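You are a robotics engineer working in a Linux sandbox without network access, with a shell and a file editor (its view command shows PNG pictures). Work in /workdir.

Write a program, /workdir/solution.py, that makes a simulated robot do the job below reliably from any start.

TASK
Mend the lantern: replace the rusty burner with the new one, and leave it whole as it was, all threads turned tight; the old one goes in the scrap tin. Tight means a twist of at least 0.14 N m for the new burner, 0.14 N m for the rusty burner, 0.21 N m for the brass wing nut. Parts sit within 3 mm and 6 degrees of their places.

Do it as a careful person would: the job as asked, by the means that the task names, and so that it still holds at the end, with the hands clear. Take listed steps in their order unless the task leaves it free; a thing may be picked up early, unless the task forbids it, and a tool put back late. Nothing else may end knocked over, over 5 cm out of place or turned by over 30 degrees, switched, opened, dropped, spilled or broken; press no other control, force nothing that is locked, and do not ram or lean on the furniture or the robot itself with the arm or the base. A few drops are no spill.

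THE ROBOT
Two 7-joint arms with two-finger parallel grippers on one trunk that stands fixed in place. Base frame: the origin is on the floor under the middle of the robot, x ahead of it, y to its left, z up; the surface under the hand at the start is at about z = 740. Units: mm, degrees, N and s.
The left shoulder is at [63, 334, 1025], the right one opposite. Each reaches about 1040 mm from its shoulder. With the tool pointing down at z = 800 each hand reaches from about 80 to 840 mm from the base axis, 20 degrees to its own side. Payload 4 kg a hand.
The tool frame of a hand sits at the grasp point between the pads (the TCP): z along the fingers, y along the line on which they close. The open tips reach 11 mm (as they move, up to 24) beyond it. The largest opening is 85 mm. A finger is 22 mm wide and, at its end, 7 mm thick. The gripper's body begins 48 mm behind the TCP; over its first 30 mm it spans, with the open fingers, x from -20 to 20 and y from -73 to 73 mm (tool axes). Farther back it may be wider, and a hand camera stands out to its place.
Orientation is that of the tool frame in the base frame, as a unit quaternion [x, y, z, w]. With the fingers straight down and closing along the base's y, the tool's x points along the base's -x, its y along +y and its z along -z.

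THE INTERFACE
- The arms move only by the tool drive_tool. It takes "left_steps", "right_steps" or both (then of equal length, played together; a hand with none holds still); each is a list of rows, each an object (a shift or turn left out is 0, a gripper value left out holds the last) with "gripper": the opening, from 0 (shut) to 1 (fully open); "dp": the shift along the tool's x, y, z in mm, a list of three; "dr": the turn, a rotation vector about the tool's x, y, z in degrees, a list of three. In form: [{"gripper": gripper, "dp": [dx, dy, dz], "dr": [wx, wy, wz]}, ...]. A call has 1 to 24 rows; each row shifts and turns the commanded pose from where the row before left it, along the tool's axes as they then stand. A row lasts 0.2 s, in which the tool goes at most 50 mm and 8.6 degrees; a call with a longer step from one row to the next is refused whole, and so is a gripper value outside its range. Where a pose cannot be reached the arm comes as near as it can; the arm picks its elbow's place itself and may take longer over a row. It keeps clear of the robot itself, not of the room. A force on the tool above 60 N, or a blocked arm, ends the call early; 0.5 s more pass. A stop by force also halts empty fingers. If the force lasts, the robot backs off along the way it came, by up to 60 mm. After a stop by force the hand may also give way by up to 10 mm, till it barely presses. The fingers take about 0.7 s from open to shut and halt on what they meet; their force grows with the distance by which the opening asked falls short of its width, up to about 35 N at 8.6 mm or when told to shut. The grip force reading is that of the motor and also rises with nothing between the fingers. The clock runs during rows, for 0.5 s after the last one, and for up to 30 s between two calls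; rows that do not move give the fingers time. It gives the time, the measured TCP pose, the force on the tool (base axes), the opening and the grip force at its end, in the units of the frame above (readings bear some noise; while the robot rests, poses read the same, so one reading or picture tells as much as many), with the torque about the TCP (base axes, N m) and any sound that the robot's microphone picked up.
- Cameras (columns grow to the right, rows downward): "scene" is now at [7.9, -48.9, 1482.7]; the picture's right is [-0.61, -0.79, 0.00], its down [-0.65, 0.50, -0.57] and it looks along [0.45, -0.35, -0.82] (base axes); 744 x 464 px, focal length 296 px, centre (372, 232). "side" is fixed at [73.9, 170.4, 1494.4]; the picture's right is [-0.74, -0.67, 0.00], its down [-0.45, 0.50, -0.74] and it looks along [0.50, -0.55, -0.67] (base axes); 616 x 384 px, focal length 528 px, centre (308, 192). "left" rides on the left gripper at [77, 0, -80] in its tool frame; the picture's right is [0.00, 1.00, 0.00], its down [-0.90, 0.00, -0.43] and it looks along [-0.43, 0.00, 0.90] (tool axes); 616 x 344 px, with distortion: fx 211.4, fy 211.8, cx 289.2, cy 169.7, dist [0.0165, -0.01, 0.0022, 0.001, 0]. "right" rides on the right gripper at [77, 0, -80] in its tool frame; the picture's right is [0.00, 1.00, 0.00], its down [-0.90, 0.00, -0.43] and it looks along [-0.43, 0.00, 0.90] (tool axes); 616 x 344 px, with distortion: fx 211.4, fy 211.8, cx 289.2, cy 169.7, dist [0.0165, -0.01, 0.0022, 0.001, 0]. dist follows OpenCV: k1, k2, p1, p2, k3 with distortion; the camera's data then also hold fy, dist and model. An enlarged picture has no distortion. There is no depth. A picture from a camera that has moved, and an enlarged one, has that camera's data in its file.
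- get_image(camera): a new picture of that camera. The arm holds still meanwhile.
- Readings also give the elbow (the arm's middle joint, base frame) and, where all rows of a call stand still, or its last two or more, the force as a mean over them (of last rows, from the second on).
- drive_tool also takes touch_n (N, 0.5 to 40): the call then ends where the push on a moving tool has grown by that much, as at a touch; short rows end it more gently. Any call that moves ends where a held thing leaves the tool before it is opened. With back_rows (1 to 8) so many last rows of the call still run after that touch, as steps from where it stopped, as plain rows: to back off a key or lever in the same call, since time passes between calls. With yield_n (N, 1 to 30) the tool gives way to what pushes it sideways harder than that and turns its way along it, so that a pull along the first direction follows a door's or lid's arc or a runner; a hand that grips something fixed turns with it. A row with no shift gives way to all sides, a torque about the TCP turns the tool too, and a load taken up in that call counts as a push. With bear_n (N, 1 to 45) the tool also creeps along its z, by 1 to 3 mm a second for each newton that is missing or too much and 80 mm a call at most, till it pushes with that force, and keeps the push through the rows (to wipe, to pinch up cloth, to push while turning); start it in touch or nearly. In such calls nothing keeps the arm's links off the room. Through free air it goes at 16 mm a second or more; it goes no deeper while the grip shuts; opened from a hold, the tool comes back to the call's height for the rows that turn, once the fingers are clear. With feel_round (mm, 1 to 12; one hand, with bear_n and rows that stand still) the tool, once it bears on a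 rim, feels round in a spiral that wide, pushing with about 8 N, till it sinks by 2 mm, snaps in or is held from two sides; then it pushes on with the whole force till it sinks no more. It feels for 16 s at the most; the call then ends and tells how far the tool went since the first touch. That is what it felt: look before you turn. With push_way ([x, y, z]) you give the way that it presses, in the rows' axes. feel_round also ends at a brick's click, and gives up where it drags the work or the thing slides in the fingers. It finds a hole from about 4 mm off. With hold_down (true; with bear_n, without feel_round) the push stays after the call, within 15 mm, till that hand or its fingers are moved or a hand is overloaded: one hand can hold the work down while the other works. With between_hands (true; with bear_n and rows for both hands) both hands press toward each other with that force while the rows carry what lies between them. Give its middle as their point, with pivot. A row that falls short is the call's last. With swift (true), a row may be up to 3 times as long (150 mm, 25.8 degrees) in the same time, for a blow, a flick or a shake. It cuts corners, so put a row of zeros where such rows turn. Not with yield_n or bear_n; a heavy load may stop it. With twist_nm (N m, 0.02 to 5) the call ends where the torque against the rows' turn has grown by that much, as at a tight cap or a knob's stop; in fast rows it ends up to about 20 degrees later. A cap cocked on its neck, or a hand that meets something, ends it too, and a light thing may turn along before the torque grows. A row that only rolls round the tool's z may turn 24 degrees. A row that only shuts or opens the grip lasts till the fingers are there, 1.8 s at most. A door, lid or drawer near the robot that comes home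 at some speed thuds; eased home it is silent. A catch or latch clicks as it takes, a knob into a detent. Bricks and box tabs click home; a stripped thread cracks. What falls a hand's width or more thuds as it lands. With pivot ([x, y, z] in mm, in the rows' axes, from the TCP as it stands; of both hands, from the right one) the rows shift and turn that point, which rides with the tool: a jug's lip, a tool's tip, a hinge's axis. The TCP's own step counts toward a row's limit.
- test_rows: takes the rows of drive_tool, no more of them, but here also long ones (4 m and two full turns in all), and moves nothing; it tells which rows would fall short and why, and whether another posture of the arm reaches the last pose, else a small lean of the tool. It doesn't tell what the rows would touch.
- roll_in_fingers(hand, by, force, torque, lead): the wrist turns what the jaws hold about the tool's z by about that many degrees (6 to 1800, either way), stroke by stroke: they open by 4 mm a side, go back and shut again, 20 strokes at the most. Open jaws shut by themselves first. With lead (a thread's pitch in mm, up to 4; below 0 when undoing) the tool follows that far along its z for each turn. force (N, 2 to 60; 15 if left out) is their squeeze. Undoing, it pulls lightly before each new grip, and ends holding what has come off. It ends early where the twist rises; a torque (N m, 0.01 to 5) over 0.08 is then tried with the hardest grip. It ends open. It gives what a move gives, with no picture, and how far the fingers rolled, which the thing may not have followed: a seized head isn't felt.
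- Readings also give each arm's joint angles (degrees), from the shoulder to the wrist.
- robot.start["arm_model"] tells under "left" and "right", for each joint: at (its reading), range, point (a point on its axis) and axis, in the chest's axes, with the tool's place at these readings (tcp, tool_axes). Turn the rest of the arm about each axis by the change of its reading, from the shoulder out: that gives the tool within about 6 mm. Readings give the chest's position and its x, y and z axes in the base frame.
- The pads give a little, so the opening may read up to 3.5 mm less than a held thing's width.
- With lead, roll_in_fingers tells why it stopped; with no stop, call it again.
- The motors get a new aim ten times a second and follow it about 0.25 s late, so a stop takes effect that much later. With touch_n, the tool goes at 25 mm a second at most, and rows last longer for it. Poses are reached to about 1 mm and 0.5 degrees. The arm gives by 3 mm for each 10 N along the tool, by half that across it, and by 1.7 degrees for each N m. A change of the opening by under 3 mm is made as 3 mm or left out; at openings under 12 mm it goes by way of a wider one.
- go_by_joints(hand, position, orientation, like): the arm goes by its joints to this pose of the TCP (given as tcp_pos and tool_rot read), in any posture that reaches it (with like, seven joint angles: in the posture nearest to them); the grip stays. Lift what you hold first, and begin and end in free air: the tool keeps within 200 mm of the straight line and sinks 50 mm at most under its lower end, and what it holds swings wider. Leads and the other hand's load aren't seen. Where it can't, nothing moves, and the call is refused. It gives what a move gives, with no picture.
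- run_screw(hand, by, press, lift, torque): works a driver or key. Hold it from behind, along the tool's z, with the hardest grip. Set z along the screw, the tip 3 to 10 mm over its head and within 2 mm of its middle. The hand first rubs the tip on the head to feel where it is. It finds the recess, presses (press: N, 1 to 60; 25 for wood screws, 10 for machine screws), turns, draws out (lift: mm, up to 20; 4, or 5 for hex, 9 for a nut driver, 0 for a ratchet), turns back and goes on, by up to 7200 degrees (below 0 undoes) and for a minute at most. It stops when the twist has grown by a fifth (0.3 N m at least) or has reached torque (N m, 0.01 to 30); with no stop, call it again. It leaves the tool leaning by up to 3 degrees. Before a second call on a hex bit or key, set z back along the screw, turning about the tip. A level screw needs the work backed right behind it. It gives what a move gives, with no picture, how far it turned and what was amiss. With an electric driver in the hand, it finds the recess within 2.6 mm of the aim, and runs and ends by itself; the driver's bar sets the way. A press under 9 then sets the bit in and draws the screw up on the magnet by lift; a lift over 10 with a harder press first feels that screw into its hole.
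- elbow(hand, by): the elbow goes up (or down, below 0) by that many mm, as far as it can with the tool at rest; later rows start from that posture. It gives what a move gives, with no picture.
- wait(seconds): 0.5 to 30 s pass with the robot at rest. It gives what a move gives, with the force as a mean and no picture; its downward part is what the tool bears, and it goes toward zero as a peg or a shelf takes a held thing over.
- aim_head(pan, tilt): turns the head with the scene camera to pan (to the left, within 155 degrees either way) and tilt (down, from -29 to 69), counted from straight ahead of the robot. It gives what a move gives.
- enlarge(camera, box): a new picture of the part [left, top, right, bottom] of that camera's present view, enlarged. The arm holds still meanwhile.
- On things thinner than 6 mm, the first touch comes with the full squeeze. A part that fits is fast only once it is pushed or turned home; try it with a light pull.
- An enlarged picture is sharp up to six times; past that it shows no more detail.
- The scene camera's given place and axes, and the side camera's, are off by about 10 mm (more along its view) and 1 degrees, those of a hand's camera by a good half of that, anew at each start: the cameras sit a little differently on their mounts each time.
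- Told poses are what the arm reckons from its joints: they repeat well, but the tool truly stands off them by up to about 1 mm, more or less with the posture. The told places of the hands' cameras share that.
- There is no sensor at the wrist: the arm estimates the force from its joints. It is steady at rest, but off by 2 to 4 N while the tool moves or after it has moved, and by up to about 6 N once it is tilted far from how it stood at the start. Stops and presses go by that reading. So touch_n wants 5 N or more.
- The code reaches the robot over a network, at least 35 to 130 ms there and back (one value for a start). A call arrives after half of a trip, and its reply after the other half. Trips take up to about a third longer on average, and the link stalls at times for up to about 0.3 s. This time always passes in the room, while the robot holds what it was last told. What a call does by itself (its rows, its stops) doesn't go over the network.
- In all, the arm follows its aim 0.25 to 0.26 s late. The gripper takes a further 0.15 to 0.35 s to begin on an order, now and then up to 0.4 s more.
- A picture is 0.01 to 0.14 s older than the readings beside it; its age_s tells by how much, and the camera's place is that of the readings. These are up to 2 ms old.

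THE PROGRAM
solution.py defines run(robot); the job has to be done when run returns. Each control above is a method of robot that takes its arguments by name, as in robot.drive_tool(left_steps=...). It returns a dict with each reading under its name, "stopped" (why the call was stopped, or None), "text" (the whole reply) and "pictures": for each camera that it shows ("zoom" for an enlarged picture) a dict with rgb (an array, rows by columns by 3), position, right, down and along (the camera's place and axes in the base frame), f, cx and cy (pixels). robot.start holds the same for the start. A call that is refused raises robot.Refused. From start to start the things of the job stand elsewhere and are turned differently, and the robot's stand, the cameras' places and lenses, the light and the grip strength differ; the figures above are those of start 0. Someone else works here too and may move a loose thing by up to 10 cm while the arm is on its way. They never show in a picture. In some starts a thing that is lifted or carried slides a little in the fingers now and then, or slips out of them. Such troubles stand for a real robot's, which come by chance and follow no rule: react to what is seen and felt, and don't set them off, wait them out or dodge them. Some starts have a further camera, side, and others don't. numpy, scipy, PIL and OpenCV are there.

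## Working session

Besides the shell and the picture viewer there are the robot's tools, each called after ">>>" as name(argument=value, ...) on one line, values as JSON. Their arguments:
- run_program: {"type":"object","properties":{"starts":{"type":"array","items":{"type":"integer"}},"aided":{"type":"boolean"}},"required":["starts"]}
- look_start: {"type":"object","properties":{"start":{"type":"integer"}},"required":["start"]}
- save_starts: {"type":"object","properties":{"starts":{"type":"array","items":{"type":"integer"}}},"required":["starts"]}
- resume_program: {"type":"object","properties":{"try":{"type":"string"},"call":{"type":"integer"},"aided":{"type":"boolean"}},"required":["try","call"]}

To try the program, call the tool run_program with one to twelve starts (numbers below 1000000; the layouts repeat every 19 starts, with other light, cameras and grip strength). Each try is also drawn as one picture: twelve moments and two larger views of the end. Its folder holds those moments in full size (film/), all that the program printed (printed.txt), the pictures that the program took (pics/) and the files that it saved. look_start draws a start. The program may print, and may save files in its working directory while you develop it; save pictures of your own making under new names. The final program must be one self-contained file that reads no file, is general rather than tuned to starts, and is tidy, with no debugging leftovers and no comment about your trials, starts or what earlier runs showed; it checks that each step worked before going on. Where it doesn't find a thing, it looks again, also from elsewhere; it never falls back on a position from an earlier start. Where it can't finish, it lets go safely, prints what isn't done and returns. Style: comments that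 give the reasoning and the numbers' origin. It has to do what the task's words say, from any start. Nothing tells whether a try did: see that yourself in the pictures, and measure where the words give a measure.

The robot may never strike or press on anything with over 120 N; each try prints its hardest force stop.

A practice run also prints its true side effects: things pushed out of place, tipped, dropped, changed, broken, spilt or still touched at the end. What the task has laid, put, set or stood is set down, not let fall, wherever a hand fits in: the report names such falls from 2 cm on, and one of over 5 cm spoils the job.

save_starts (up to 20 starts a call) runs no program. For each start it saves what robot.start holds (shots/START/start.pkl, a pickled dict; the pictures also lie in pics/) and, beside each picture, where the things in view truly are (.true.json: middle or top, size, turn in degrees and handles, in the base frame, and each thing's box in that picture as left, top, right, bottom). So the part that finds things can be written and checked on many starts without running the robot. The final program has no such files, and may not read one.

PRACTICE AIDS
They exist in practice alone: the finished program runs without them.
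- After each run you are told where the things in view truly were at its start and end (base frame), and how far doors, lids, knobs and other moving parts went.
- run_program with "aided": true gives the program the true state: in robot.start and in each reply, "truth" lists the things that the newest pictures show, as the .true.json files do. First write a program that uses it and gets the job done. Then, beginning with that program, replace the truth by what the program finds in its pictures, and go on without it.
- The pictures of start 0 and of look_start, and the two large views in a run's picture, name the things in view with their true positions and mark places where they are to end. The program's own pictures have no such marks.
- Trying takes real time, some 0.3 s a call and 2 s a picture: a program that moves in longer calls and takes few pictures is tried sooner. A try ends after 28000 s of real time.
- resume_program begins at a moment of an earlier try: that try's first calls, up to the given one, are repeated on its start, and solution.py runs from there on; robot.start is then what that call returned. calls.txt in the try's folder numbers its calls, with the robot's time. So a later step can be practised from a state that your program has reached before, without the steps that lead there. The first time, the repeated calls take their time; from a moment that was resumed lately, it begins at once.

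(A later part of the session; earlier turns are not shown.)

```bash
cd /workdir; cat > dev/lg.sh <<'EOF'
#!/bin/bash
# lg.sh run from to [width]
awk -v a=$2 -v b=$3 '{ if ($1 ~ /^[0-9]+$/) c=$1; if (c>=a && c<=b) print }' /workdir/runs/$1/log.txt | grep -v " PIC$" | sed 's/|tank [^|\[]*|tank/|tank/; s/stopped in row \([0-9]*\) (right hand): /stop\1 /; s/the force on the tool changed by as much as was asked.*/touch/' | cut -c1-${4:-190}
EOF
chmod +x dev/lg.sh; dev/lg.sh 037_start2 226 243; echo; dev/lg.sh 037_start5 290 300; echo; dev/lg.sh 037_start5 382 430
```

```text
226 t490 take_off/unscrew/comes_free R1 [541.1 -141.7 819.9] b37 F[-2 -1 -2] Tz0.03 w34.0 J-33,-8 e1314 L32 |burner 541 -141 807 y98 t0 |tank 541 -141 820 y-15 t0 
227 t494 take_off/unscrew/stroke_back R8 [541.2 -141.1 820.6] b-70 F[0 2 3] Tz-0.14 w33.2 J48,-59 e1296 L32 |burner 541 -141 807 y98 t0 |tank 541 -141 820 y-15 t0 
228 t496 take_off/unscrew/turn R5 [541.2 -141.7 820.8] b37 F[-2 -1 1] Tz-0.04 w33.2 J-33,-7 e1315 L32 |burner 542 -141 807 y-155 t1 |tank 541 -141 820 y-15 t0 
229 t497 take_off/unscrew/comes_free R4 [541.2 -140.6 828.0] b37 F[-1 0 -0] Tz-0.05 w33.2 J-33,-7 e1318 L32 |burner 542 -140 814 y-155 t1 |tank 541 -141 820 y-15 t0 
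230 t498 take_off/unscrew R2 [540.8 -140.6 837.1] b37 F[0 -1 -2] Tz0.01 w33.2 J-33,-7 e1322 L32 |tank 541 -141 820 y-15 t0 
231 t502 scrap/travel R17 [574.6 -450.4 826.8] b-16 F[-2 2 -0] Tz-0.04 w28.4 J-21,-17 e1324 L32 |burner 574 -453 808 y153 t7 |tank 541 -141 820 y-15 t0 
   # fit scrap/on_bench tin r0.40 at [575.1 -449.7 740.0] d[-0.8 1.0 -0.0 | -0.0 0.0 0.6] err 0.1 0.3 h0.0 (t0 z0)
233 t504 scrap/set_down/travel R3 [575.5 -449.7 786.6] b-16 F[-1 1 0] Tz-0.07 w28.0 J-19,-18 e1306 L32 |tin 575 -450 757 y-90 t0 |tank 541 -141 820 y-15 t0 
   # fit set_down/in_hand rusty r0.15 at [575.8 -449.7 764.2] d[0.3 0.1 -1.4 | 0.0 2.5 0.0] err 0.8 3.3 h11.5 (t6 z747)
235 t505 scrap/set_down R2 [575.8 -450.4 783.6] b-16 F[-1 1 2] Tz0.07 w28.0 J-19,-18 e1304 L32 |tin 575 -450 757 y-90 t0 |tank 541 -141 820 y-15 t0 
236 t506 scrap/set_down R7 [575.3 -450.2 783.7] b-16 F[-1 2 -0] Tz-0.05 w28.0 J-19,-18 e1304 L32 |tin 575 -450 757 y-90 t0 |tank 541 -141 820 y-15 t0 ['stop3 touch
237 t507 scrap/set_down R2 [575.5 -450.4 792.5] b-16 F[-1 0 -1] Tz-0.06 w28.0 J-19,-17 e1309 L32 |burner 575 -453 773 y153 t6 |tank 541 -141 820 y-15 t0 
   # TROUBLE scrap/set_down/_trouble: ('the rusty burner does not come to rest',)
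238 t510 park/set_down/travel R10 [589.7 -300.3 782.8] b-15 F[1 1 -1] Tz-0.02 w28.0 J-18,-33 e1304 L32 |burner 589 -303 764 y154 t6 |tank 541 -141 820 y-15 t0 
   # fit set_down/in_hand rusty r0.13 at [589.9 -300.3 760.4] d[0.2 0.1 -1.4 | -0.0 1.8 0.0] err 0.9 2.7 h10.9 (t6 z743)
240 t511 recover/park/set_down R2 [589.7 -299.9 779.5] b-15 F[-0 2 0] Tz-0.13 w28.0 J-18,-33 e1302 L32 |burner 589 -303 761 y154 t6 |tank 541 -141 820 y-15 t0 
241 t512 recover/park/set_down R8 [589.2 -299.9 779.6] b-15 F[0 1 -1] Tz-0.19 w28.0 J-18,-33 e1302 L32 |burner 589 -303 761 y154 t6 |tank 541 -141 820 y-15 t0 ['stop4 touch
242 t514 recover/park/set_down R2 [589.8 -300.3 788.2] b-15 F[0 1 -0] Tz-0.17 w28.0 J-19,-33 e1307 L32 |burner 589 -303 769 y154 t6 |tank 541 -141 820 y-15 t0 
   # TROUBLE park/set_down/_trouble: ('the rusty burner does not come to rest',)
243 t514 park/set_down/travel R1 [589.8 -300.7 783.1] b-15 F[-0 -0 0] Tz0.16 w28.0 J-18,-33 e1304 L32 |burner 590 -304 764 y154 t6 |tank 541 -141 820 y-15 t0 

   # fit measure_fitted/on_lantern cup r0.42 at [542.4 -142.3 799.0] d[0.8 -0.2 -0.0 | -0.0 -0.0 0.0] err 0.4 -0.3 h-0.8 (t0 z799)
291 t617 pick_up/travel R7 [460.8 -289.3 851.8] b-15 F[0 0 1] Tz0.27 w66.0 J-65,-68 e1319 L32 |globe 461 -289 781 y17 t0 |tank 542 -142 820 y-15 t0 
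   # fit confirm/on_bench globe r0.35 at [460.7 -289.3 740.0] d[-0.1 0.1 -0.0 | -0.0 -0.0 -0.0] err -0.3 -0.3 h-32.1 (t0 z740)
293 t618 pick_up/close_on R1 [460.8 -289.3 851.8] b-15 F[0 0 1] Tz0.28 w66.0 J-65,-68 e1319 L32 |globe 461 -289 781 y17 t0 |tank 542 -142 820 y-15 t0 
294 t620 pick_up/close_on R6 [461.6 -288.5 824.5] b-15 F[-1 -1 0] Tz0.30 w66.0 J-62,-71 e1307 L32 |globe 461 -289 781 y17 t0 |tank 542 -142 820 y-15 t0 
295 t622 pick_up/close_on/shut R1 [461.7 -288.4 826.4] b-15 F[-0 -2 2] Tz0.26 w42.0 J-62,-71 e1309 L32 |globe 461 -288 781 y18 t0 |tank 542 -142 820 y-15 t0 
296 t624 pick_up R3 [461.5 -288.9 835.4] b-15 F[-1 -1 -1] Tz0.15 w41.6 J-64,-70 e1311 L32 |globe 461 -289 789 y18 t1 |tank 542 -142 820 y-15 t0 
297 t626 refit/put_on/travel R9 [542.7 -141.2 922.6] b-47 F[-2 -2 0] Tz0.15 w41.6 J-56,-99 e1320 L32 |globe 543 -141 876 y-14 t1 |tank 542 -142 820 y-15 t0 
   # fit put_on/in_hand globe r0.23 at [542.0 -141.7 906.4] d[0.4 0.3 0.2 | 0.0 -10.1 0.0] err -1.0 0.3 h-33.0 (t1 z835)
   # TROUBLE refit/put_on/_trouble: ('the globe has shifted in the fingers',)
299 t629 park/set_down/travel R10 [450.7 -298.8 836.2] b-15 F[0 -2 0] Tz0.08 w41.6 J-64,-70 e1317 L32 |globe 451 -299 790 y18 t1 |tank 542 -142 820 y-15 t0 
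   # fit set_down/in_hand globe r0.23 at [449.4 -299.5 820.2] d[-0.4 0.2 0.4 | 0.0 -1.6 0.0] err -1.6 -0.5 h-33.1 (t1 z748)

   # fit confirm/on_bench far nut r0.63 at [372.1 -220.3 740.0] d[0.1 0.1 -0.0 | 0.0 -0.0 0.0] err 0.1 -0.3 h-0.3 (t0 z740)
383 t816 pick_up/close_on R1 [372.6 -221.9 794.1] b-15 F[-1 0 -0] Tz0.09 w31.2 J8,-26 e1391 L32 |nut 372 -220 750 y-15 t0 |tank 542 -142 820 y-15 t0 
384 t818 pick_up/close_on R6 [372.1 -222.0 766.3] b-15 F[-0 -0 -0] Tz0.09 w31.2 J6,-25 e1374 L32 |nut 372 -220 750 y-15 t0 |tank 542 -142 820 y-15 t0 
385 t819 pick_up/close_on/shut R1 [372.8 -222.2 766.7] b-15 F[-0 0 0] Tz0.10 w14.0 J6,-25 e1375 L32 |nut 372 -222 750 y-15 t0 |tank 542 -142 820 y-15 t0 
386 t820 pick_up R3 [372.8 -222.6 777.5] b-15 F[-0 -2 -2] Tz0.20 w14.0 J7,-25 e1382 L32 |nut 371 -222 761 y-15 t0 |tank 542 -142 820 y-15 t0 
387 t826 refit/put_on/travel R22 [600.2 -154.2 944.2] b136 F[-3 -1 -0] Tz0.01 w14.0 J-35,102 e1330 L31 |nut 602 -155 927 y135 t0 |tank 542 -142 820 y-15 t0 
   # fit put_on/in_hand far nut r0.26 at [599.8 -156.0 922.0] d[0.3 -0.1 -1.5 | 0.0 -0.6 8.5] err -1.2 -1.0 h9.2 (t0 z917)
   # TROUBLE refit/put_on/_trouble: ('the far wing nut has shifted in the fingers',)
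389 t831 park/set_down/travel R23 [371.1 -224.2 777.5] b-14 F[-0 -2 0] Tz0.20 w14.0 J6,-26 e1382 L32 |nut 370 -224 761 y-15 t0 |tank 542 -142 820 y-15 t0 
390 t832 set_down/travel/arrive R1 [371.3 -221.7 776.4] b-15 F[0 -1 -1] Tz0.19 w14.0 J6,-26 e1381 L32 |nut 370 -221 759 y-16 t0 |tank 542 -142 820 y-15 t0 
   # fit set_down/in_hand far nut r0.24 at [370.8 -219.9 754.3] d[0.2 -0.1 -1.4 | 0.0 0.5 8.3] err 0.8 1.1 h9.0 (t0 z750)
392 t833 recover/park/set_down R2 [371.6 -221.8 772.2] b-15 F[-2 0 1] Tz0.17 w14.0 J6,-26 e1378 L32 |nut 370 -221 755 y-16 t0 |tank 542 -142 820 y-15 t0 
393 t835 recover/park/set_down R7 [371.3 -221.4 766.7] b-15 F[-1 -1 0] Tz0.19 w14.0 J5,-26 e1375 L32 |nut 370 -221 750 y-16 t0 |tank 542 -142 820 y-15 t0 ['stop6 touch
394 t836 set_down/let_go/open R1 [371.0 -221.3 767.0] b-15 F[-1 -1 0] Tz0.19 w26.8 J5,-26 e1375 L32 |nut 369 -221 750 y-16 t0 |tank 542 -142 820 y-15 t0 
395 t837 recover/park/set_down R2 [371.0 -221.5 793.7] b-15 F[-0 -1 -2] Tz0.06 w26.8 J7,-27 e1392 L32 |nut 369 -221 750 y-16 t0 |tank 542 -142 820 y-15 t0 
   # fit confirm/on_bench far nut r0.64 at [369.4 -221.4 740.0] d[-0.6 -2.2 -0.0 | 0.0 -0.0 -0.7] err 0.4 -0.4 h-0.0 (t0 z740)
397 t839 pick_up/travel R3 [369.7 -221.2 793.6] b-16 F[-1 -2 -2] Tz0.14 w30.8 J6,-27 e1392 L31 |nut 369 -221 750 y-16 t0 |tank 542 -142 820 y-15 t0 
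   # fit confirm/on_bench far nut r0.63 at [369.3 -221.4 740.0] d[-0.1 -0.0 -0.0 | 0.0 -0.0 -0.1] err 0.3 -0.4 h-0.1 (t0 z740)
399 t841 pick_up/close_on R1 [369.7 -221.3 793.5] b-16 F[-1 -2 -2] Tz0.15 w30.8 J6,-27 e1392 L31 |nut 369 -221 750 y-16 t0 |tank 542 -142 820 y-15 t0 
400 t843 pick_up/close_on R6 [369.8 -221.3 766.7] b-16 F[-3 -0 -2] Tz0.23 w30.8 J5,-26 e1376 L31 |nut 369 -221 750 y-16 t0 |tank 542 -142 820 y-15 t0 
401 t844 pick_up/close_on/shut R1 [369.5 -221.2 766.2] b-16 F[-2 0 -1] Tz0.26 w14.0 J5,-26 e1375 L31 |nut 370 -221 750 y-16 t0 |tank 542 -142 820 y-15 t0 
402 t845 pick_up R3 [369.7 -220.8 776.2] b-16 F[-1 -2 -1] Tz0.20 w14.0 J5,-26 e1382 L31 |nut 370 -221 760 y-16 t0 |tank 542 -142 820 y-15 t0 
403 t850 refit/put_on/travel R22 [600.3 -158.4 943.6] b135 F[-1 -1 -0] Tz0.08 w14.0 J-36,101 e1328 L31 |nut 601 -158 927 y136 t0 |tank 542 -142 820 y-15 t0 
   # fit put_on/in_hand far nut r0.61 at [600.6 -158.4 923.4] d[-0.1 0.0 -0.0 | -0.0 -1.1 0.2] err -0.4 -0.4 h0.2 (t0 z917)
   # fit put_on/in_hand far nut r0.60 at [600.6 -158.4 923.3] d[-0.2 0.0 -0.1 | 0.0 -0.1 0.2] err -0.4 -0.4 h0.3 (t0 z917)
   # fit put_on/seat lantern r0.53 at [542.3 -142.7 740.0] d[0.2 -0.2 0.0 | 0.0 0.0 0.1] err 0.3 -0.7 h0.4 (t0 z740)
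   # fit put_on/seat lantern r0.41 at [600.9 -158.0 886.0] d[0.6 -0.0 0.0 | -0.0 -0.0 -0.0] err 58.9 -16.0 h0.4 (t0 z740)
407 t852 refit/put_on R4 [600.7 -158.7 933.1] b135 F[0 -2 -0] Tz0.09 w14.0 J-35,101 e1326 L31 |nut 601 -159 917 y136 t0 |tank 542 -142 820 y-15 t0 
408 t855 refit/put_on R11 [600.8 -159.0 916.9] b135 F[-0 -3 -1] Tz0.12 w14.0 J-35,100 e1321 L32 |nut 601 -159 901 y136 t0 |tank 543 -145 820 y-14 t0 ['stop11 touch
409 t858 refit/screw_home/turn R8 [600.9 -159.2 916.6] b-45 F[2 -4 2] Tz0.15 w14.0 J64,-32 e1279 L32 |nut 601 -159 900 y-44 t0 |tank 543 -145 820 y-14 t0 
410 t864 refit/screw_home/stroke_back R16 [599.5 -157.3 916.4] b135 F[-2 -1 -1] Tz0.16 w14.0 J-70,83 e1250 L32 |nut 601 -159 900 y-44 t0 |tank 543 -145 820 y-14 t0 
411 t867 refit/screw_home/turn R8 [602.5 -160.8 916.9] b-45 F[2 -3 -1] Tz0.21 w14.0 J66,-31 e1273 L32 |nut 601 -159 901 y136 t1 |tank 543 -145 820 y-14 t0 
412 t873 refit/screw_home/stroke_back R16 [599.1 -157.3 916.1] b135 F[-2 -1 0] Tz0.07 w14.0 J-68,84 e1256 L31 |nut 602 -160 900 y137 t0 |tank 544 -146 820 y-14 t0 
413 t876 refit/screw_home/turn R8 [602.9 -162.5 917.6] b-45 F[2 -4 -1] Tz0.14 w14.0 J68,-30 e1267 L31 |nut 601 -160 901 y-42 t1 |tank 543 -146 821 y-15 t1 
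414 t883 refit/screw_home/stroke_back R16 [599.4 -157.9 915.2] b135 F[-0 -2 -1] Tz0.15 w14.0 J-66,86 e1262 L30 |nut 603 -161 900 y-42 t0 |tank 545 -147 820 y-13 t0 
415 t886 refit/screw_home/turn R8 [602.7 -162.0 918.4] b-45 F[3 -6 1] Tz0.13 w14.0 J70,-29 e1261 L33 |nut 600 -159 903 y141 t2 |tank 543 -146 822 y-15 t2 
416 t892 refit/screw_home/stroke_back R16 [599.4 -158.1 915.0] b135 F[-1 -2 1] Tz0.16 w13.6 J-63,86 e1267 L30 |nut 604 -163 899 y143 t0 |tank 546 -149 820 y-13 t0 
417 t895 refit/screw_home/turn R8 [603.9 -163.5 920.7] b-45 F[3 -9 4] Tz0.15 w13.2 J73,-28 e1256 L32 |nut 599 -158 905 y-25 t4 |tank 542 -147 824 y-16 t4 
418 t901 refit/screw_home/stroke_back R16 [600.8 -158.1 914.2] b135 F[0 -0 1] Tz0.18 w3.2 J-62,87 e1272 L15 |nut 614 -172 899 y-46 t0 |tank 555 -164 820 y-8 t0 
   # TROUBLE screw_home/stroke_back/_trouble: ('lost the grip on the far wing nut',)
419 t903 recover/let_go/open R1 [599.4 -157.5 914.5] b135 F[-2 -1 0] Tz0.19 w22.8 J-62,87 e1272 L15 |nut 614 -171 899 y-46 t0 |tank 554 -163 820 y-8 t0 
420 t904 recover/clear_of R3 [599.9 -157.4 942.1] b135 F[-1 -1 -1] Tz0.17 w22.8 J-62,88 e1282 L16 |nut 614 -171 899 y-46 t0 |tank 554 -163 820 y-8 t0 
421 t909 recover/go_over/travel R21 [600.6 -157.6 939.8] b-15 F[-3 -0 -2] Tz0.13 w22.8 J-30,-46 e1333 L15 |nut 614 -171 899 y-46 t0 |tank 554 -163 820 y-8 t0 
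   # fit measure_fitted/on_bench lantern r0.20 at [543.8 -143.5 740.0] d[1.6 -0.4 -0.0 | 0.0 0.0 -0.8] err -10.2 19.5 h-7.3 (t0 z740)
   # fit measure_fitted/on_bench lantern r0.51 at [553.9 -163.7 740.0] d[16.5 -17.4 -0.0 | 0.0 0.0 6.5] err -0.1 -0.7 h-0.1 (t0 z740)
   # fit measure_fitted/on_lantern far nut r0.58 at [612.9 -171.4 888.1] d[-0.5 0.7 2.1 | -0.0 -0.0 -38.1] err -1.1 -0.4 h-0.2 (t0 z889)
425 t911 keep_hold/release_hold R2 [599.7 -157.8 979.7] b-15 F[-0 -1 -1] Tz0.04 w22.8 J-30,-45 e1343 L16 |nut 614 -171 899 y-46 t0 |tank 554 -163 820 y-8 t0 
426 t913 keep_hold/release_hold L7 [526.7 -74.2 797.5] b100 F[0 0 2] Tz0.07 w0.0 J-21,-12 e1238 L2 |burner 554 -163 802 y71 t0 |tank 554 -163 820 y-8 t0 
427 t914 keep_hold/release_hold L3 [520.4 -35.3 824.3] b100 F[1 -1 3] Tz-0.07 w0.0 J-20,-15 e1267 L3 |burner 554 -163 802 y71 t0 |tank 554 -163 820 y-8 t0 
428 t916 keep_hold/release_hold/withdraw_left L4 [511.1 21.3 906.4] b99 F[1 1 2] Tz-0.11 w0.0 J-19,-30 e1337 L2 |nut 495 -155 896 y98 t0 |tank 554 -163 820 y-8 t0 
429 t918 keep_hold/release_hold/withdraw_left L8 [430.8 255.3 1058.8] b101 F[1 -0 0] Tz0.00 w0.0 J30,-107 e1437 L0 |bracket 510 342 802 y-90 t0 |tank 554 -163 820 y-8 t0 
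430 t919 release_hold/withdraw_left/lift_elbow Lelbow [430.6 254.8 1058.6] b100 F[0 -0 0] Tz0.05 w0.0 J30,-107 e1437 L0 |bracket 510 342 802 y-90 t0 |tank 554 -163 820 y-8 t0 
```

```bash
cd /workdir && dev/lg.sh 037_start1 286 345; echo; dev/lg.sh 037_start1 412 454
```

```text
   # fit measure_fitted/on_bench lantern r0.59 at [539.4 -142.6 740.0] d[-0.0 -0.4 0.0 | 0.0 -0.0 -0.0] err 0.4 -0.6 h0.4 (t0 z740)
   # fit measure_fitted/on_lantern cup r0.47 at [541.2 -142.9 799.0] d[1.7 0.3 -0.0 | 0.0 -0.0 0.0] err 1.2 -0.9 h-0.6 (t0 z799)
288 t604 pick_up/travel R7 [460.6 -290.7 851.3] b-15 F[0 2 -0] Tz-0.09 w65.9 J-59,-64 e1338 L32 |globe 460 -290 781 y-162 t0 |tank 539 -142 820 y163 t0 
   # fit confirm/on_bench globe r0.39 at [460.1 -291.2 740.0] d[0.4 -0.5 -0.0 | 0.0 -0.0 0.0] err 0.1 -1.2 h-33.1 (t0 z740)
290 t605 pick_up/close_on R1 [460.7 -291.2 851.5] b-15 F[0 2 1] Tz-0.14 w65.9 J-59,-64 e1338 L31 |globe 460 -290 781 y-162 t0 |tank 539 -142 820 y163 t0 
291 t606 pick_up/close_on R6 [461.0 -290.6 825.3] b-15 F[1 1 -0] Tz0.03 w65.9 J-57,-67 e1325 L32 |globe 460 -290 781 y-162 t0 |tank 539 -142 820 y163 t0 
292 t608 pick_up/close_on/shut R1 [461.2 -290.8 825.3] b-15 F[-0 1 1] Tz-0.03 w42.8 J-57,-67 e1324 L31 |globe 460 -290 781 y-162 t0 |tank 539 -142 820 y163 t0 
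293 t610 pick_up R3 [461.4 -291.2 835.5] b-15 F[0 1 -1] Tz-0.04 w42.8 J-58,-66 e1329 L32 |globe 460 -291 791 y-162 t0 |tank 539 -142 820 y163 t0 
294 t612 refit/put_on/travel R9 [541.2 -142.9 922.1] b-49 F[0 1 -0] Tz-0.17 w42.8 J-50,-97 e1332 L31 |globe 540 -142 878 y165 t0 |tank 539 -142 820 y163 t0 
   # fit put_on/in_hand globe r0.45 at [540.6 -142.2 906.8] d[-0.1 0.6 0.1 | -0.0 0.0 -0.0] err 0.6 -0.2 h-33.8 (t0 z837)
   # fit put_on/in_hand globe r0.45 at [540.6 -142.2 906.9] d[-0.1 0.6 0.1 | -0.0 0.0 0.0] err 0.6 -0.2 h-33.8 (t0 z837)
   # fit put_on/seat lantern r0.56 at [539.8 -142.9 740.0] d[0.4 -0.1 -0.0 | -0.0 -0.0 -0.0] err 0.8 -0.9 h0.4 (t0 z740)
297 t614 refit/put_on R4 [541.6 -143.7 912.3] b-49 F[-2 2 1] Tz-0.07 w42.8 J-50,-97 e1329 L31 |globe 541 -142 868 y165 t0 |tank 539 -142 820 y163 t0 
298 t618 refit/put_on R16 [541.9 -143.5 885.9] b-49 F[0 2 0] Tz-0.06 w42.8 J-49,-99 e1319 L32 |globe 541 -143 842 y165 t0 |tank 539 -142 820 y163 t0 ['stop16 touch
299 t619 refit/let_go/open R1 [542.1 -143.5 885.4] b-49 F[0 1 1] Tz-0.01 w58.0 J-49,-99 e1319 L32 |globe 542 -143 842 y165 t0 |tank 539 -142 820 y163 t0 
300 t620 refit/clear_of R3 [541.7 -143.6 912.7] b-49 F[0 1 0] Tz-0.28 w58.0 J-50,-97 e1330 L31 |globe 542 -143 842 y165 t0 |tank 539 -142 820 y163 t0 
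   # fit measure_fitted/on_bench lantern r0.61 at [539.6 -142.6 740.0] d[-0.3 0.2 -0.0 | -0.0 -0.0 -0.0] err 0.6 -0.6 h0.4 (t0 z740)
   # fit measure_fitted/on_lantern globe r0.42 at [542.1 -143.2 801.0] d[2.6 0.2 -0.0 | -0.0 0.0 0.0] err 0.1 -0.2 h-1.6 (t0 z801)
   # TROUBLE refit/_trouble: ('the globe does not sit in its place',)
303 t621 recover/let_go/open R1 [541.6 -143.5 912.3] b-49 F[0 1 -0] Tz-0.27 w58.0 J-50,-97 e1330 L32 |globe 542 -143 842 y165 t0 |tank 539 -142 820 y163 t0 
304 t622 recover/clear_of R3 [541.8 -143.8 938.7] b-49 F[-1 2 2] Tz-0.14 w58.0 J-50,-96 e1339 L31 |globe 542 -143 842 y165 t0 |tank 539 -142 820 y163 t0 
305 t623 recover/go_over/travel R2 [539.8 -141.7 911.6] b-49 F[-0 2 2] Tz-0.10 w58.0 J-50,-98 e1329 L32 |globe 542 -143 842 y165 t0 |tank 539 -142 820 y163 t0 
   # fit measure_fitted/on_bench lantern r0.61 at [539.6 -142.4 740.0] d[-0.1 0.2 -0.0 | -0.0 -0.0 -0.0] err 0.6 -0.4 h0.4 (t0 z740)
   # fit measure_fitted/on_lantern globe r0.41 at [541.9 -142.8 801.0] d[2.4 0.3 -0.0 | -0.0 0.0 0.0] err -0.1 0.2 h-1.6 (t0 z801)
308 t626 take_off/lift_elbow Relbow [540.3 -141.9 912.0] b-49 F[0 1 -1] Tz-0.09 w58.0 J-20,-81 e1365 L31 |globe 542 -143 842 y165 t0 |tank 539 -142 820 y163 t0 
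309 t627 take_off/go_over/travel R3 [540.1 -141.9 911.9] b-49 F[-0 2 -1] Tz-0.17 w58.0 J-20,-81 e1365 L32 |globe 542 -143 842 y165 t0 |tank 539 -142 820 y163 t0 
   # fit measure_fitted/on_bench lantern r0.61 at [539.5 -142.5 740.0] d[0.0 -0.1 -0.0 | -0.0 -0.0 0.0] err 0.5 -0.5 h0.4 (t0 z740)
   # fit measure_fitted/on_lantern globe r0.41 at [542.1 -143.1 801.0] d[2.7 0.1 -0.0 | -0.0 0.0 0.0] err 0.1 -0.1 h-1.6 (t0 z801)
312 t628 take_off R1 [540.2 -141.9 912.1] b-49 F[0 2 -1] Tz-0.17 w58.0 J-20,-81 e1365 L31 |globe 542 -143 842 y165 t0 |tank 539 -142 820 y163 t0 
313 t629 take_off/close_on R1 [542.7 -142.7 912.4] b-49 F[-1 4 -0] Tz-0.14 w58.0 J-19,-81 e1364 L32 |globe 542 -143 842 y165 t0 |tank 539 -142 820 y163 t0 
314 t630 take_off/close_on R6 [543.3 -142.8 885.4] b-49 F[1 1 1] Tz-0.10 w58.0 J-19,-81 e1356 L32 |globe 542 -143 842 y165 t0 |tank 539 -142 820 y163 t0 
315 t632 take_off/close_on/shut R1 [542.9 -142.3 886.0] b-49 F[2 1 2] Tz-0.09 w42.8 J-19,-81 e1356 L31 |globe 542 -142 842 y165 t0 |tank 539 -142 820 y163 t0 
316 t634 take_off/shed_cup R8 [543.2 -142.8 894.6] b-49 F[-1 2 1] Tz-0.24 w41.8 J-19,-80 e1358 L32 |globe 542 -142 849 y166 t1 |tank 539 -142 820 y163 t0 
   # fit shed_cup/cup_rises None r0.52 at [540.1 -143.0 799.0] d[-1.0 -0.7 -0.0 | -0.0 -0.0 0.0] 
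   # fit shed_cup/cup_rises None r0.35 at [541.5 -144.1 805.0] d[0.6 -1.3 -1.0 | 0.0 0.0 0.0] 
318 t636 take_off R6 [542.7 -142.7 917.2] b-49 F[-1 3 -2] Tz-0.29 w41.8 J-19,-80 e1365 L32 |globe 541 -141 871 y166 t1 |tank 539 -142 820 y163 t0 
319 t637 refit/put_on/travel R2 [541.7 -141.1 921.6] b-49 F[-2 1 -1] Tz-0.26 w41.8 J-19,-80 e1367 L32 |globe 540 -140 876 y166 t1 |tank 539 -142 820 y163 t0 
   # fit put_on/in_hand globe r0.27 at [541.7 -142.5 907.6] d[0.9 0.2 1.0 | 0.0 1.1 0.0] err 1.7 -2.5 h-34.7 (t1 z834)
   # fit put_on/in_hand globe r0.44 at [541.6 -141.0 904.9] d[-0.3 1.1 -1.7 | -0.0 0.2 -0.0] err 1.6 -1.0 h-34.7 (t1 z834)
   # fit put_on/seat lantern r0.55 at [540.2 -142.8 740.0] d[0.7 -0.1 -0.0 | -0.0 -0.0 -0.0] err 1.2 -0.8 h0.4 (t0 z740)
322 t639 refit/put_on R3 [541.7 -143.1 913.5] b-49 F[0 1 -1] Tz-0.11 w41.8 J-18,-80 e1366 L31 |globe 541 -142 868 y166 t0 |tank 539 -142 820 y163 t0 
323 t643 refit/put_on R16 [541.9 -142.1 887.8] b-49 F[-0 0 1] Tz-0.03 w41.8 J-18,-81 e1359 L31 |globe 541 -141 842 y166 t0 |tank 539 -142 820 y163 t0 ['stop16 touch
324 t644 refit/let_go/open R1 [541.4 -143.4 887.3] b-49 F[-0 1 -1] Tz-0.14 w57.6 J-18,-81 e1359 L31 |globe 542 -141 842 y166 t0 |tank 539 -142 820 y163 t0 
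325 t645 refit/clear_of R3 [542.3 -142.4 914.5] b-49 F[-1 2 -1] Tz-0.21 w57.6 J-18,-80 e1367 L32 |globe 542 -141 842 y166 t0 |tank 539 -142 820 y163 t0 
   # fit measure_fitted/on_bench lantern r0.61 at [539.7 -142.4 740.0] d[-0.6 0.2 -0.0 | -0.0 -0.0 -0.0] err 0.7 -0.4 h0.4 (t0 z740)
   # fit measure_fitted/on_lantern globe r0.41 at [542.0 -141.5 801.0] d[1.9 1.6 0.0 | -0.0 0.0 0.0] err 0.0 -0.5 h-2.6 (t0 z801)
   # TROUBLE refit/_trouble: ('the globe does not sit in its place',)
328 t646 recover/let_go/open R1 [542.1 -142.6 913.7] b-49 F[-1 2 -1] Tz-0.21 w57.6 J-18,-80 e1366 L32 |globe 542 -141 842 y166 t0 |tank 539 -142 820 y163 t0 
329 t647 recover/clear_of R3 [542.0 -142.9 940.6] b-49 F[-1 1 -1] Tz-0.11 w57.6 J-18,-79 e1374 L31 |globe 542 -141 842 y166 t0 |tank 539 -142 820 y163 t0 
330 t648 recover/go_over/travel R2 [539.9 -142.4 911.4] b-49 F[-1 2 1] Tz-0.05 w57.6 J-18,-80 e1366 L32 |globe 542 -141 842 y166 t0 |tank 539 -142 820 y163 t0 
   # fit measure_fitted/on_bench lantern r0.60 at [539.7 -142.6 740.0] d[0.0 -0.2 -0.0 | 0.0 -0.0 -0.0] err 0.7 -0.6 h0.4 (t0 z740)
   # fit measure_fitted/on_lantern globe r0.42 at [542.3 -142.0 801.0] d[2.3 1.4 -0.0 | -0.0 0.0 0.0] err 0.3 -1.0 h-2.6 (t0 z801)
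333 t650 take_off/lift_elbow Relbow [540.1 -142.2 912.5] b-49 F[0 2 2] Tz-0.07 w57.6 J-2,-71 e1371 L31 |globe 542 -141 842 y166 t0 |tank 539 -142 820 y163 t0 
334 t651 take_off/go_over/travel R3 [539.9 -142.1 911.9] b-49 F[0 1 1] Tz-0.17 w57.6 J-2,-71 e1371 L32 |globe 542 -141 842 y166 t0 |tank 539 -142 820 y163 t0 
   # fit measure_fitted/on_bench lantern r0.61 at [539.4 -142.6 740.0] d[-0.3 -0.0 -0.0 | -0.0 -0.0 0.0] err 0.4 -0.6 h0.4 (t0 z740)
   # fit measure_fitted/on_lantern globe r0.42 at [541.8 -141.6 801.0] d[2.1 1.6 -0.0 | -0.0 0.0 0.0] err -0.2 -0.6 h-2.6 (t0 z801)
337 t652 take_off R1 [540.2 -142.4 912.2] b-49 F[0 1 1] Tz-0.16 w57.6 J-2,-71 e1371 L32 |globe 542 -141 842 y166 t0 |tank 539 -142 820 y163 t0 
338 t653 take_off/close_on R1 [542.4 -141.6 912.2] b-49 F[-0 1 -1] Tz-0.17 w57.6 J-2,-71 e1370 L32 |globe 542 -141 842 y166 t0 |tank 539 -142 820 y163 t0 
339 t655 take_off/close_on R6 [542.5 -141.2 885.8] b-49 F[0 2 1] Tz-0.12 w57.6 J-1,-71 e1362 L31 |globe 542 -141 842 y166 t0 |tank 539 -142 820 y163 t0 
340 t657 take_off/close_on/shut R1 [542.7 -141.3 886.1] b-49 F[0 1 3] Tz-0.11 w42.8 J-1,-71 e1363 L32 |globe 542 -141 842 y166 t0 |tank 539 -142 820 y163 t0 
341 t659 take_off/shed_cup R8 [543.2 -141.2 894.9] b-49 F[0 2 -2] Tz-0.09 w42.1 J-1,-71 e1365 L31 |globe 542 -141 849 y167 t0 |tank 539 -142 820 y163 t0 
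   # fit shed_cup/cup_rises None r0.47 at [540.9 -142.1 799.0] d[-0.5 0.6 -0.0 | -0.0 -0.0 0.0] 
   # fit shed_cup/cup_rises None r0.35 at [541.8 -143.1 804.4] d[0.6 -0.1 -1.6 | -0.0 -0.0 0.0] 
343 t661 take_off R6 [543.1 -140.7 917.6] b-49 F[-1 2 -1] Tz-0.17 w42.1 J-1,-71 e1371 L32 |globe 542 -141 872 y167 t0 |tank 539 -142 820 y163 t0 
344 t662 refit/put_on/travel R2 [540.8 -141.3 921.6] b-49 F[1 1 -1] Tz-0.15 w42.1 J-1,-71 e1375 L32 |globe 540 -141 876 y167 t0 |tank 539 -142 820 y163 t0 
   # fit put_on/in_hand globe r0.29 at [540.9 -141.9 907.3] d[0.8 0.5 0.8 | 0.0 1.0 0.0] err 0.9 -0.9 h-35.7 (t0 z835)
   # fit put_on/in_hand globe r0.45 at [540.9 -141.1 905.1] d[0.1 1.0 -1.4 | -0.0 -0.0 -0.0] err 0.9 -0.1 h-35.7 (t0 z835)

412 t836 pick_up/travel R16 [370.2 -221.5 793.7] b-14 F[-0 3 0] Tz-0.09 w31.3 J-3,-37 e1392 L32 |nut 371 -220 750 y166 t0 |tank 538 -143 820 y162 t0 
   # fit confirm/on_bench far nut r0.66 at [371.1 -220.2 740.0] d[-0.1 -0.4 -0.0 | 0.0 -0.0 -0.0] err 0.1 -0.2 h-0.3 (t0 z740)
414 t838 pick_up/close_on R1 [370.4 -221.4 794.2] b-14 F[-0 3 0] Tz-0.10 w31.3 J-3,-37 e1392 L32 |nut 371 -220 750 y166 t0 |tank 538 -143 820 y162 t0 
415 t840 pick_up/close_on R6 [371.0 -221.4 766.6] b-14 F[-1 1 2] Tz-0.03 w31.3 J-2,-38 e1375 L32 |nut 371 -220 750 y166 t0 |tank 538 -143 820 y162 t0 
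416 t841 pick_up/close_on/shut R1 [370.6 -221.3 766.9] b-14 F[-1 1 1] Tz0.00 w14.0 J-2,-38 e1375 L32 |nut 371 -221 750 y166 t0 |tank 538 -143 820 y162 t0 
417 t842 pick_up R3 [370.3 -221.5 777.3] b-14 F[-1 1 -2] Tz-0.13 w14.0 J-2,-38 e1382 L32 |nut 370 -222 760 y166 t0 |tank 538 -143 820 y162 t0 
418 t847 refit/put_on/travel R22 [596.6 -160.2 943.6] b132 F[1 1 -0] Tz-0.13 w14.0 J-44,94 e1320 L31 |nut 596 -160 927 y-48 t0 |tank 538 -143 820 y162 t0 
   # fit put_on/in_hand far nut r0.28 at [595.7 -160.7 921.6] d[0.1 -0.2 -1.1 | -0.0 -0.2 7.7] err -0.3 -0.7 h8.0 (t0 z917)
   # TROUBLE refit/put_on/_trouble: ('the far wing nut has shifted in the fingers',)
420 t853 park/set_down/travel R23 [369.1 -222.7 777.9] b-15 F[-1 1 0] Tz0.02 w14.0 J-1,-36 e1383 L32 |nut 369 -223 761 y165 t1 |tank 538 -143 820 y162 t0 
   # fit set_down/in_hand far nut r0.28 at [369.7 -221.7 755.7] d[0.0 -0.1 -1.3 | -0.0 0.0 7.9] err 0.7 0.3 h8.3 (t1 z751)
422 t854 recover/park/set_down R2 [369.3 -222.5 773.7] b-15 F[-0 1 0] Tz-0.05 w14.0 J-1,-37 e1380 L32 |nut 369 -223 757 y165 t1 |tank 538 -143 820 y162 t0 
423 t855 recover/park/set_down R8 [368.5 -222.2 766.9] b-15 F[-1 2 1] Tz-0.14 w14.0 J-1,-37 e1376 L32 |nut 369 -222 750 y165 t0 |tank 538 -143 820 y162 t0 ['stop6 touch
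424 t856 set_down/let_go/open R1 [369.3 -222.4 767.2] b-15 F[-1 2 1] Tz-0.11 w26.6 J-1,-37 e1376 L32 |nut 369 -222 750 y165 t0 |tank 538 -143 820 y162 t0 
425 t857 recover/park/set_down R2 [368.9 -222.4 794.0] b-15 F[1 2 -0] Tz-0.07 w26.6 J-1,-36 e1393 L32 |nut 369 -222 750 y165 t0 |tank 538 -143 820 y162 t0 
   # fit confirm/on_bench far nut r0.65 at [369.7 -222.7 740.0] d[1.0 -1.3 -0.0 | 0.0 -0.0 -0.2] err 0.7 -0.7 h-0.3 (t0 z740)
427 t859 pick_up/travel R3 [369.1 -223.5 793.4] b-15 F[0 2 1] Tz-0.02 w31.0 J-1,-36 e1392 L32 |nut 369 -222 750 y165 t0 |tank 538 -143 820 y162 t0 
   # fit confirm/on_bench far nut r0.67 at [369.5 -222.6 740.0] d[-0.2 0.0 -0.0 | 0.0 -0.0 -0.0] err 0.5 -0.6 h-0.3 (t0 z740)
429 t861 pick_up/close_on R1 [369.0 -223.5 793.5] b-15 F[0 2 1] Tz-0.01 w31.0 J-1,-36 e1392 L32 |nut 369 -222 750 y165 t0 |tank 538 -143 820 y162 t0 
430 t862 pick_up/close_on R6 [368.8 -224.2 766.1] b-15 F[0 2 -1] Tz-0.06 w31.0 J-1,-36 e1375 L32 |nut 369 -222 750 y165 t0 |tank 538 -143 820 y162 t0 
431 t864 pick_up/close_on/shut R1 [369.3 -224.3 766.5] b-15 F[0 2 -0] Tz-0.02 w14.0 J-1,-36 e1375 L32 |nut 369 -224 750 y165 t1 |tank 538 -143 820 y162 t0 
432 t865 pick_up R3 [369.2 -223.9 776.5] b-15 F[-0 1 0] Tz-0.25 w14.0 J-1,-36 e1382 L32 |nut 368 -224 760 y165 t1 |tank 538 -143 820 y162 t0 
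433 t867 refit/put_on/travel R22 [447.6 -248.1 832.1] b28 F[1 2 -0] Tz-0.16 w0.0 J-16,3 e1387 L32 |nut 417 -239 750 y-168 t0 |tank 538 -143 820 y162 t0 ['stop7 the held thing left the tool; 
   # TROUBLE put_on/travel/_trouble: ('the part slipped out of the fingers',)
434 t868 recover/let_go/open R1 [447.3 -248.0 832.1] b28 F[1 2 -0] Tz-0.14 w22.7 J-16,3 e1387 L32 |nut 417 -239 750 y-168 t0 |tank 538 -143 820 y162 t0 
435 t870 recover/clear_of R3 [447.1 -247.9 858.6] b28 F[-1 1 -1] Tz-0.08 w22.7 J-17,4 e1398 L32 |nut 417 -239 750 y-168 t0 |tank 538 -143 820 y162 t0 
436 t871 recover/search R3 [447.4 -247.5 939.7] b28 F[-1 0 0] Tz-0.30 w22.7 J-19,8 e1421 L32 |nut 481 -125 896 y-84 t0 |tank 538 -143 820 y162 t0 
437 t874 recover/search/open R1 [447.8 -247.0 939.7] b28 F[0 1 0] Tz-0.19 w85.3 J-19,8 e1421 L32 |nut 481 -125 896 y-84 t0 |tank 538 -143 820 y162 t0 
439 t876 recover/search/travel R7 [418.0 -241.2 813.7] b0 F[-0 1 1] Tz-0.20 w85.3 J-10,-24 e1390 L32 |nut 417 -239 750 y-168 t0 |tank 538 -143 820 y162 t0 
   # fit search/on_bench far nut r0.63 at [417.6 -239.6 740.0] d[-0.4 0.4 -0.0 | 0.0 -0.0 12.5] err 0.6 -0.6 h0.5 (t0 z740)
441 t878 pick_up/travel R2 [417.9 -240.8 794.0] b13 F[1 -0 -0] Tz-0.09 w31.0 J-12,-16 e1378 L32 |nut 417 -239 750 y-168 t0 |tank 538 -143 820 y162 t0 
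   # fit confirm/on_bench far nut r0.63 at [417.2 -239.5 740.0] d[-0.3 0.3 -0.0 | 0.0 -0.0 -0.2] err 0.2 -0.5 h0.2 (t0 z740)
443 t880 pick_up/close_on R1 [417.5 -240.6 793.0] b13 F[2 0 0] Tz-0.15 w31.0 J-12,-16 e1378 L32 |nut 417 -239 750 y-168 t0 |tank 538 -143 820 y162 t0 
444 t881 pick_up/close_on R6 [416.8 -241.0 766.2] b13 F[1 1 2] Tz-0.02 w31.0 J-10,-17 e1363 L32 |nut 417 -239 750 y-168 t0 |tank 538 -143 820 y162 t0 
445 t883 pick_up/close_on/shut R1 [417.6 -241.1 766.5] b13 F[0 1 1] Tz0.01 w14.0 J-10,-17 e1363 L32 |nut 417 -241 750 y-168 t0 |tank 538 -143 820 y162 t0 
446 t884 pick_up R3 [417.1 -241.3 776.0] b13 F[-1 2 1] Tz-0.26 w14.0 J-11,-16 e1369 L32 |nut 417 -241 759 y-168 t0 |tank 538 -143 820 y162 t0 
447 t888 refit/put_on/travel R18 [597.1 -159.3 941.9] b132 F[0 0 0] Tz-0.05 w14.0 J-47,92 e1315 L32 |nut 597 -159 925 y-48 t0 |tank 538 -143 820 y162 t0 
   # fit put_on/in_hand far nut r0.25 at [595.5 -160.5 919.4] d[0.2 0.1 -2.0 | -0.0 -2.8 -8.7] err -1.5 -1.5 h-8.2 (t0 z916)
   # TROUBLE refit/put_on/_trouble: ('the far wing nut has shifted in the fingers',)
449 t894 park/set_down/travel R23 [369.1 -223.4 776.4] b-15 F[0 1 1] Tz-0.09 w12.2 J-3,-40 e1381 L32 |nut 367 -223 750 y144 t5 |tank 538 -143 820 y162 t0 
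   # fit set_down/in_hand far nut r0.23 at [370.1 -221.9 751.4] d[0.5 0.1 -4.4 | -0.0 -1.5 -4.8] err 3.1 1.1 h15.6 (t0 z740)
451 t895 recover/park/set_down R2 [369.3 -223.3 776.2] b-14 F[-2 1 12] Tz-0.08 w3.2 J-3,-40 e1381 L32 |nut 367 -223 750 y166 t0 |tank 538 -143 820 y162 t0 
452 t896 recover/park/set_down R8 [369.9 -223.7 776.3] b-15 F[1 1 1] Tz-0.11 w3.2 J-3,-40 e1381 L32 |nut 368 -223 750 y166 t0 |tank 538 -143 820 y162 t0 ['stop3 touch
453 t897 recover/park/set_down R2 [369.1 -221.1 781.4] b-15 F[-0 2 0] Tz-0.14 w3.2 J-4,-40 e1383 L32 |nut 367 -221 755 y165 t1 |tank 538 -143 820 y162 t0 
   # TROUBLE park/set_down/_trouble: ('the far wing nut does not come to rest',)
454 t898 park/set_down/travel R1 [368.8 -221.7 776.5] b-15 F[1 1 1] Tz-0.08 w3.2 J-3,-40 e1380 L32 |nut 366 -221 750 y165 t1 |tank 538 -143 820 y162 t0 
```

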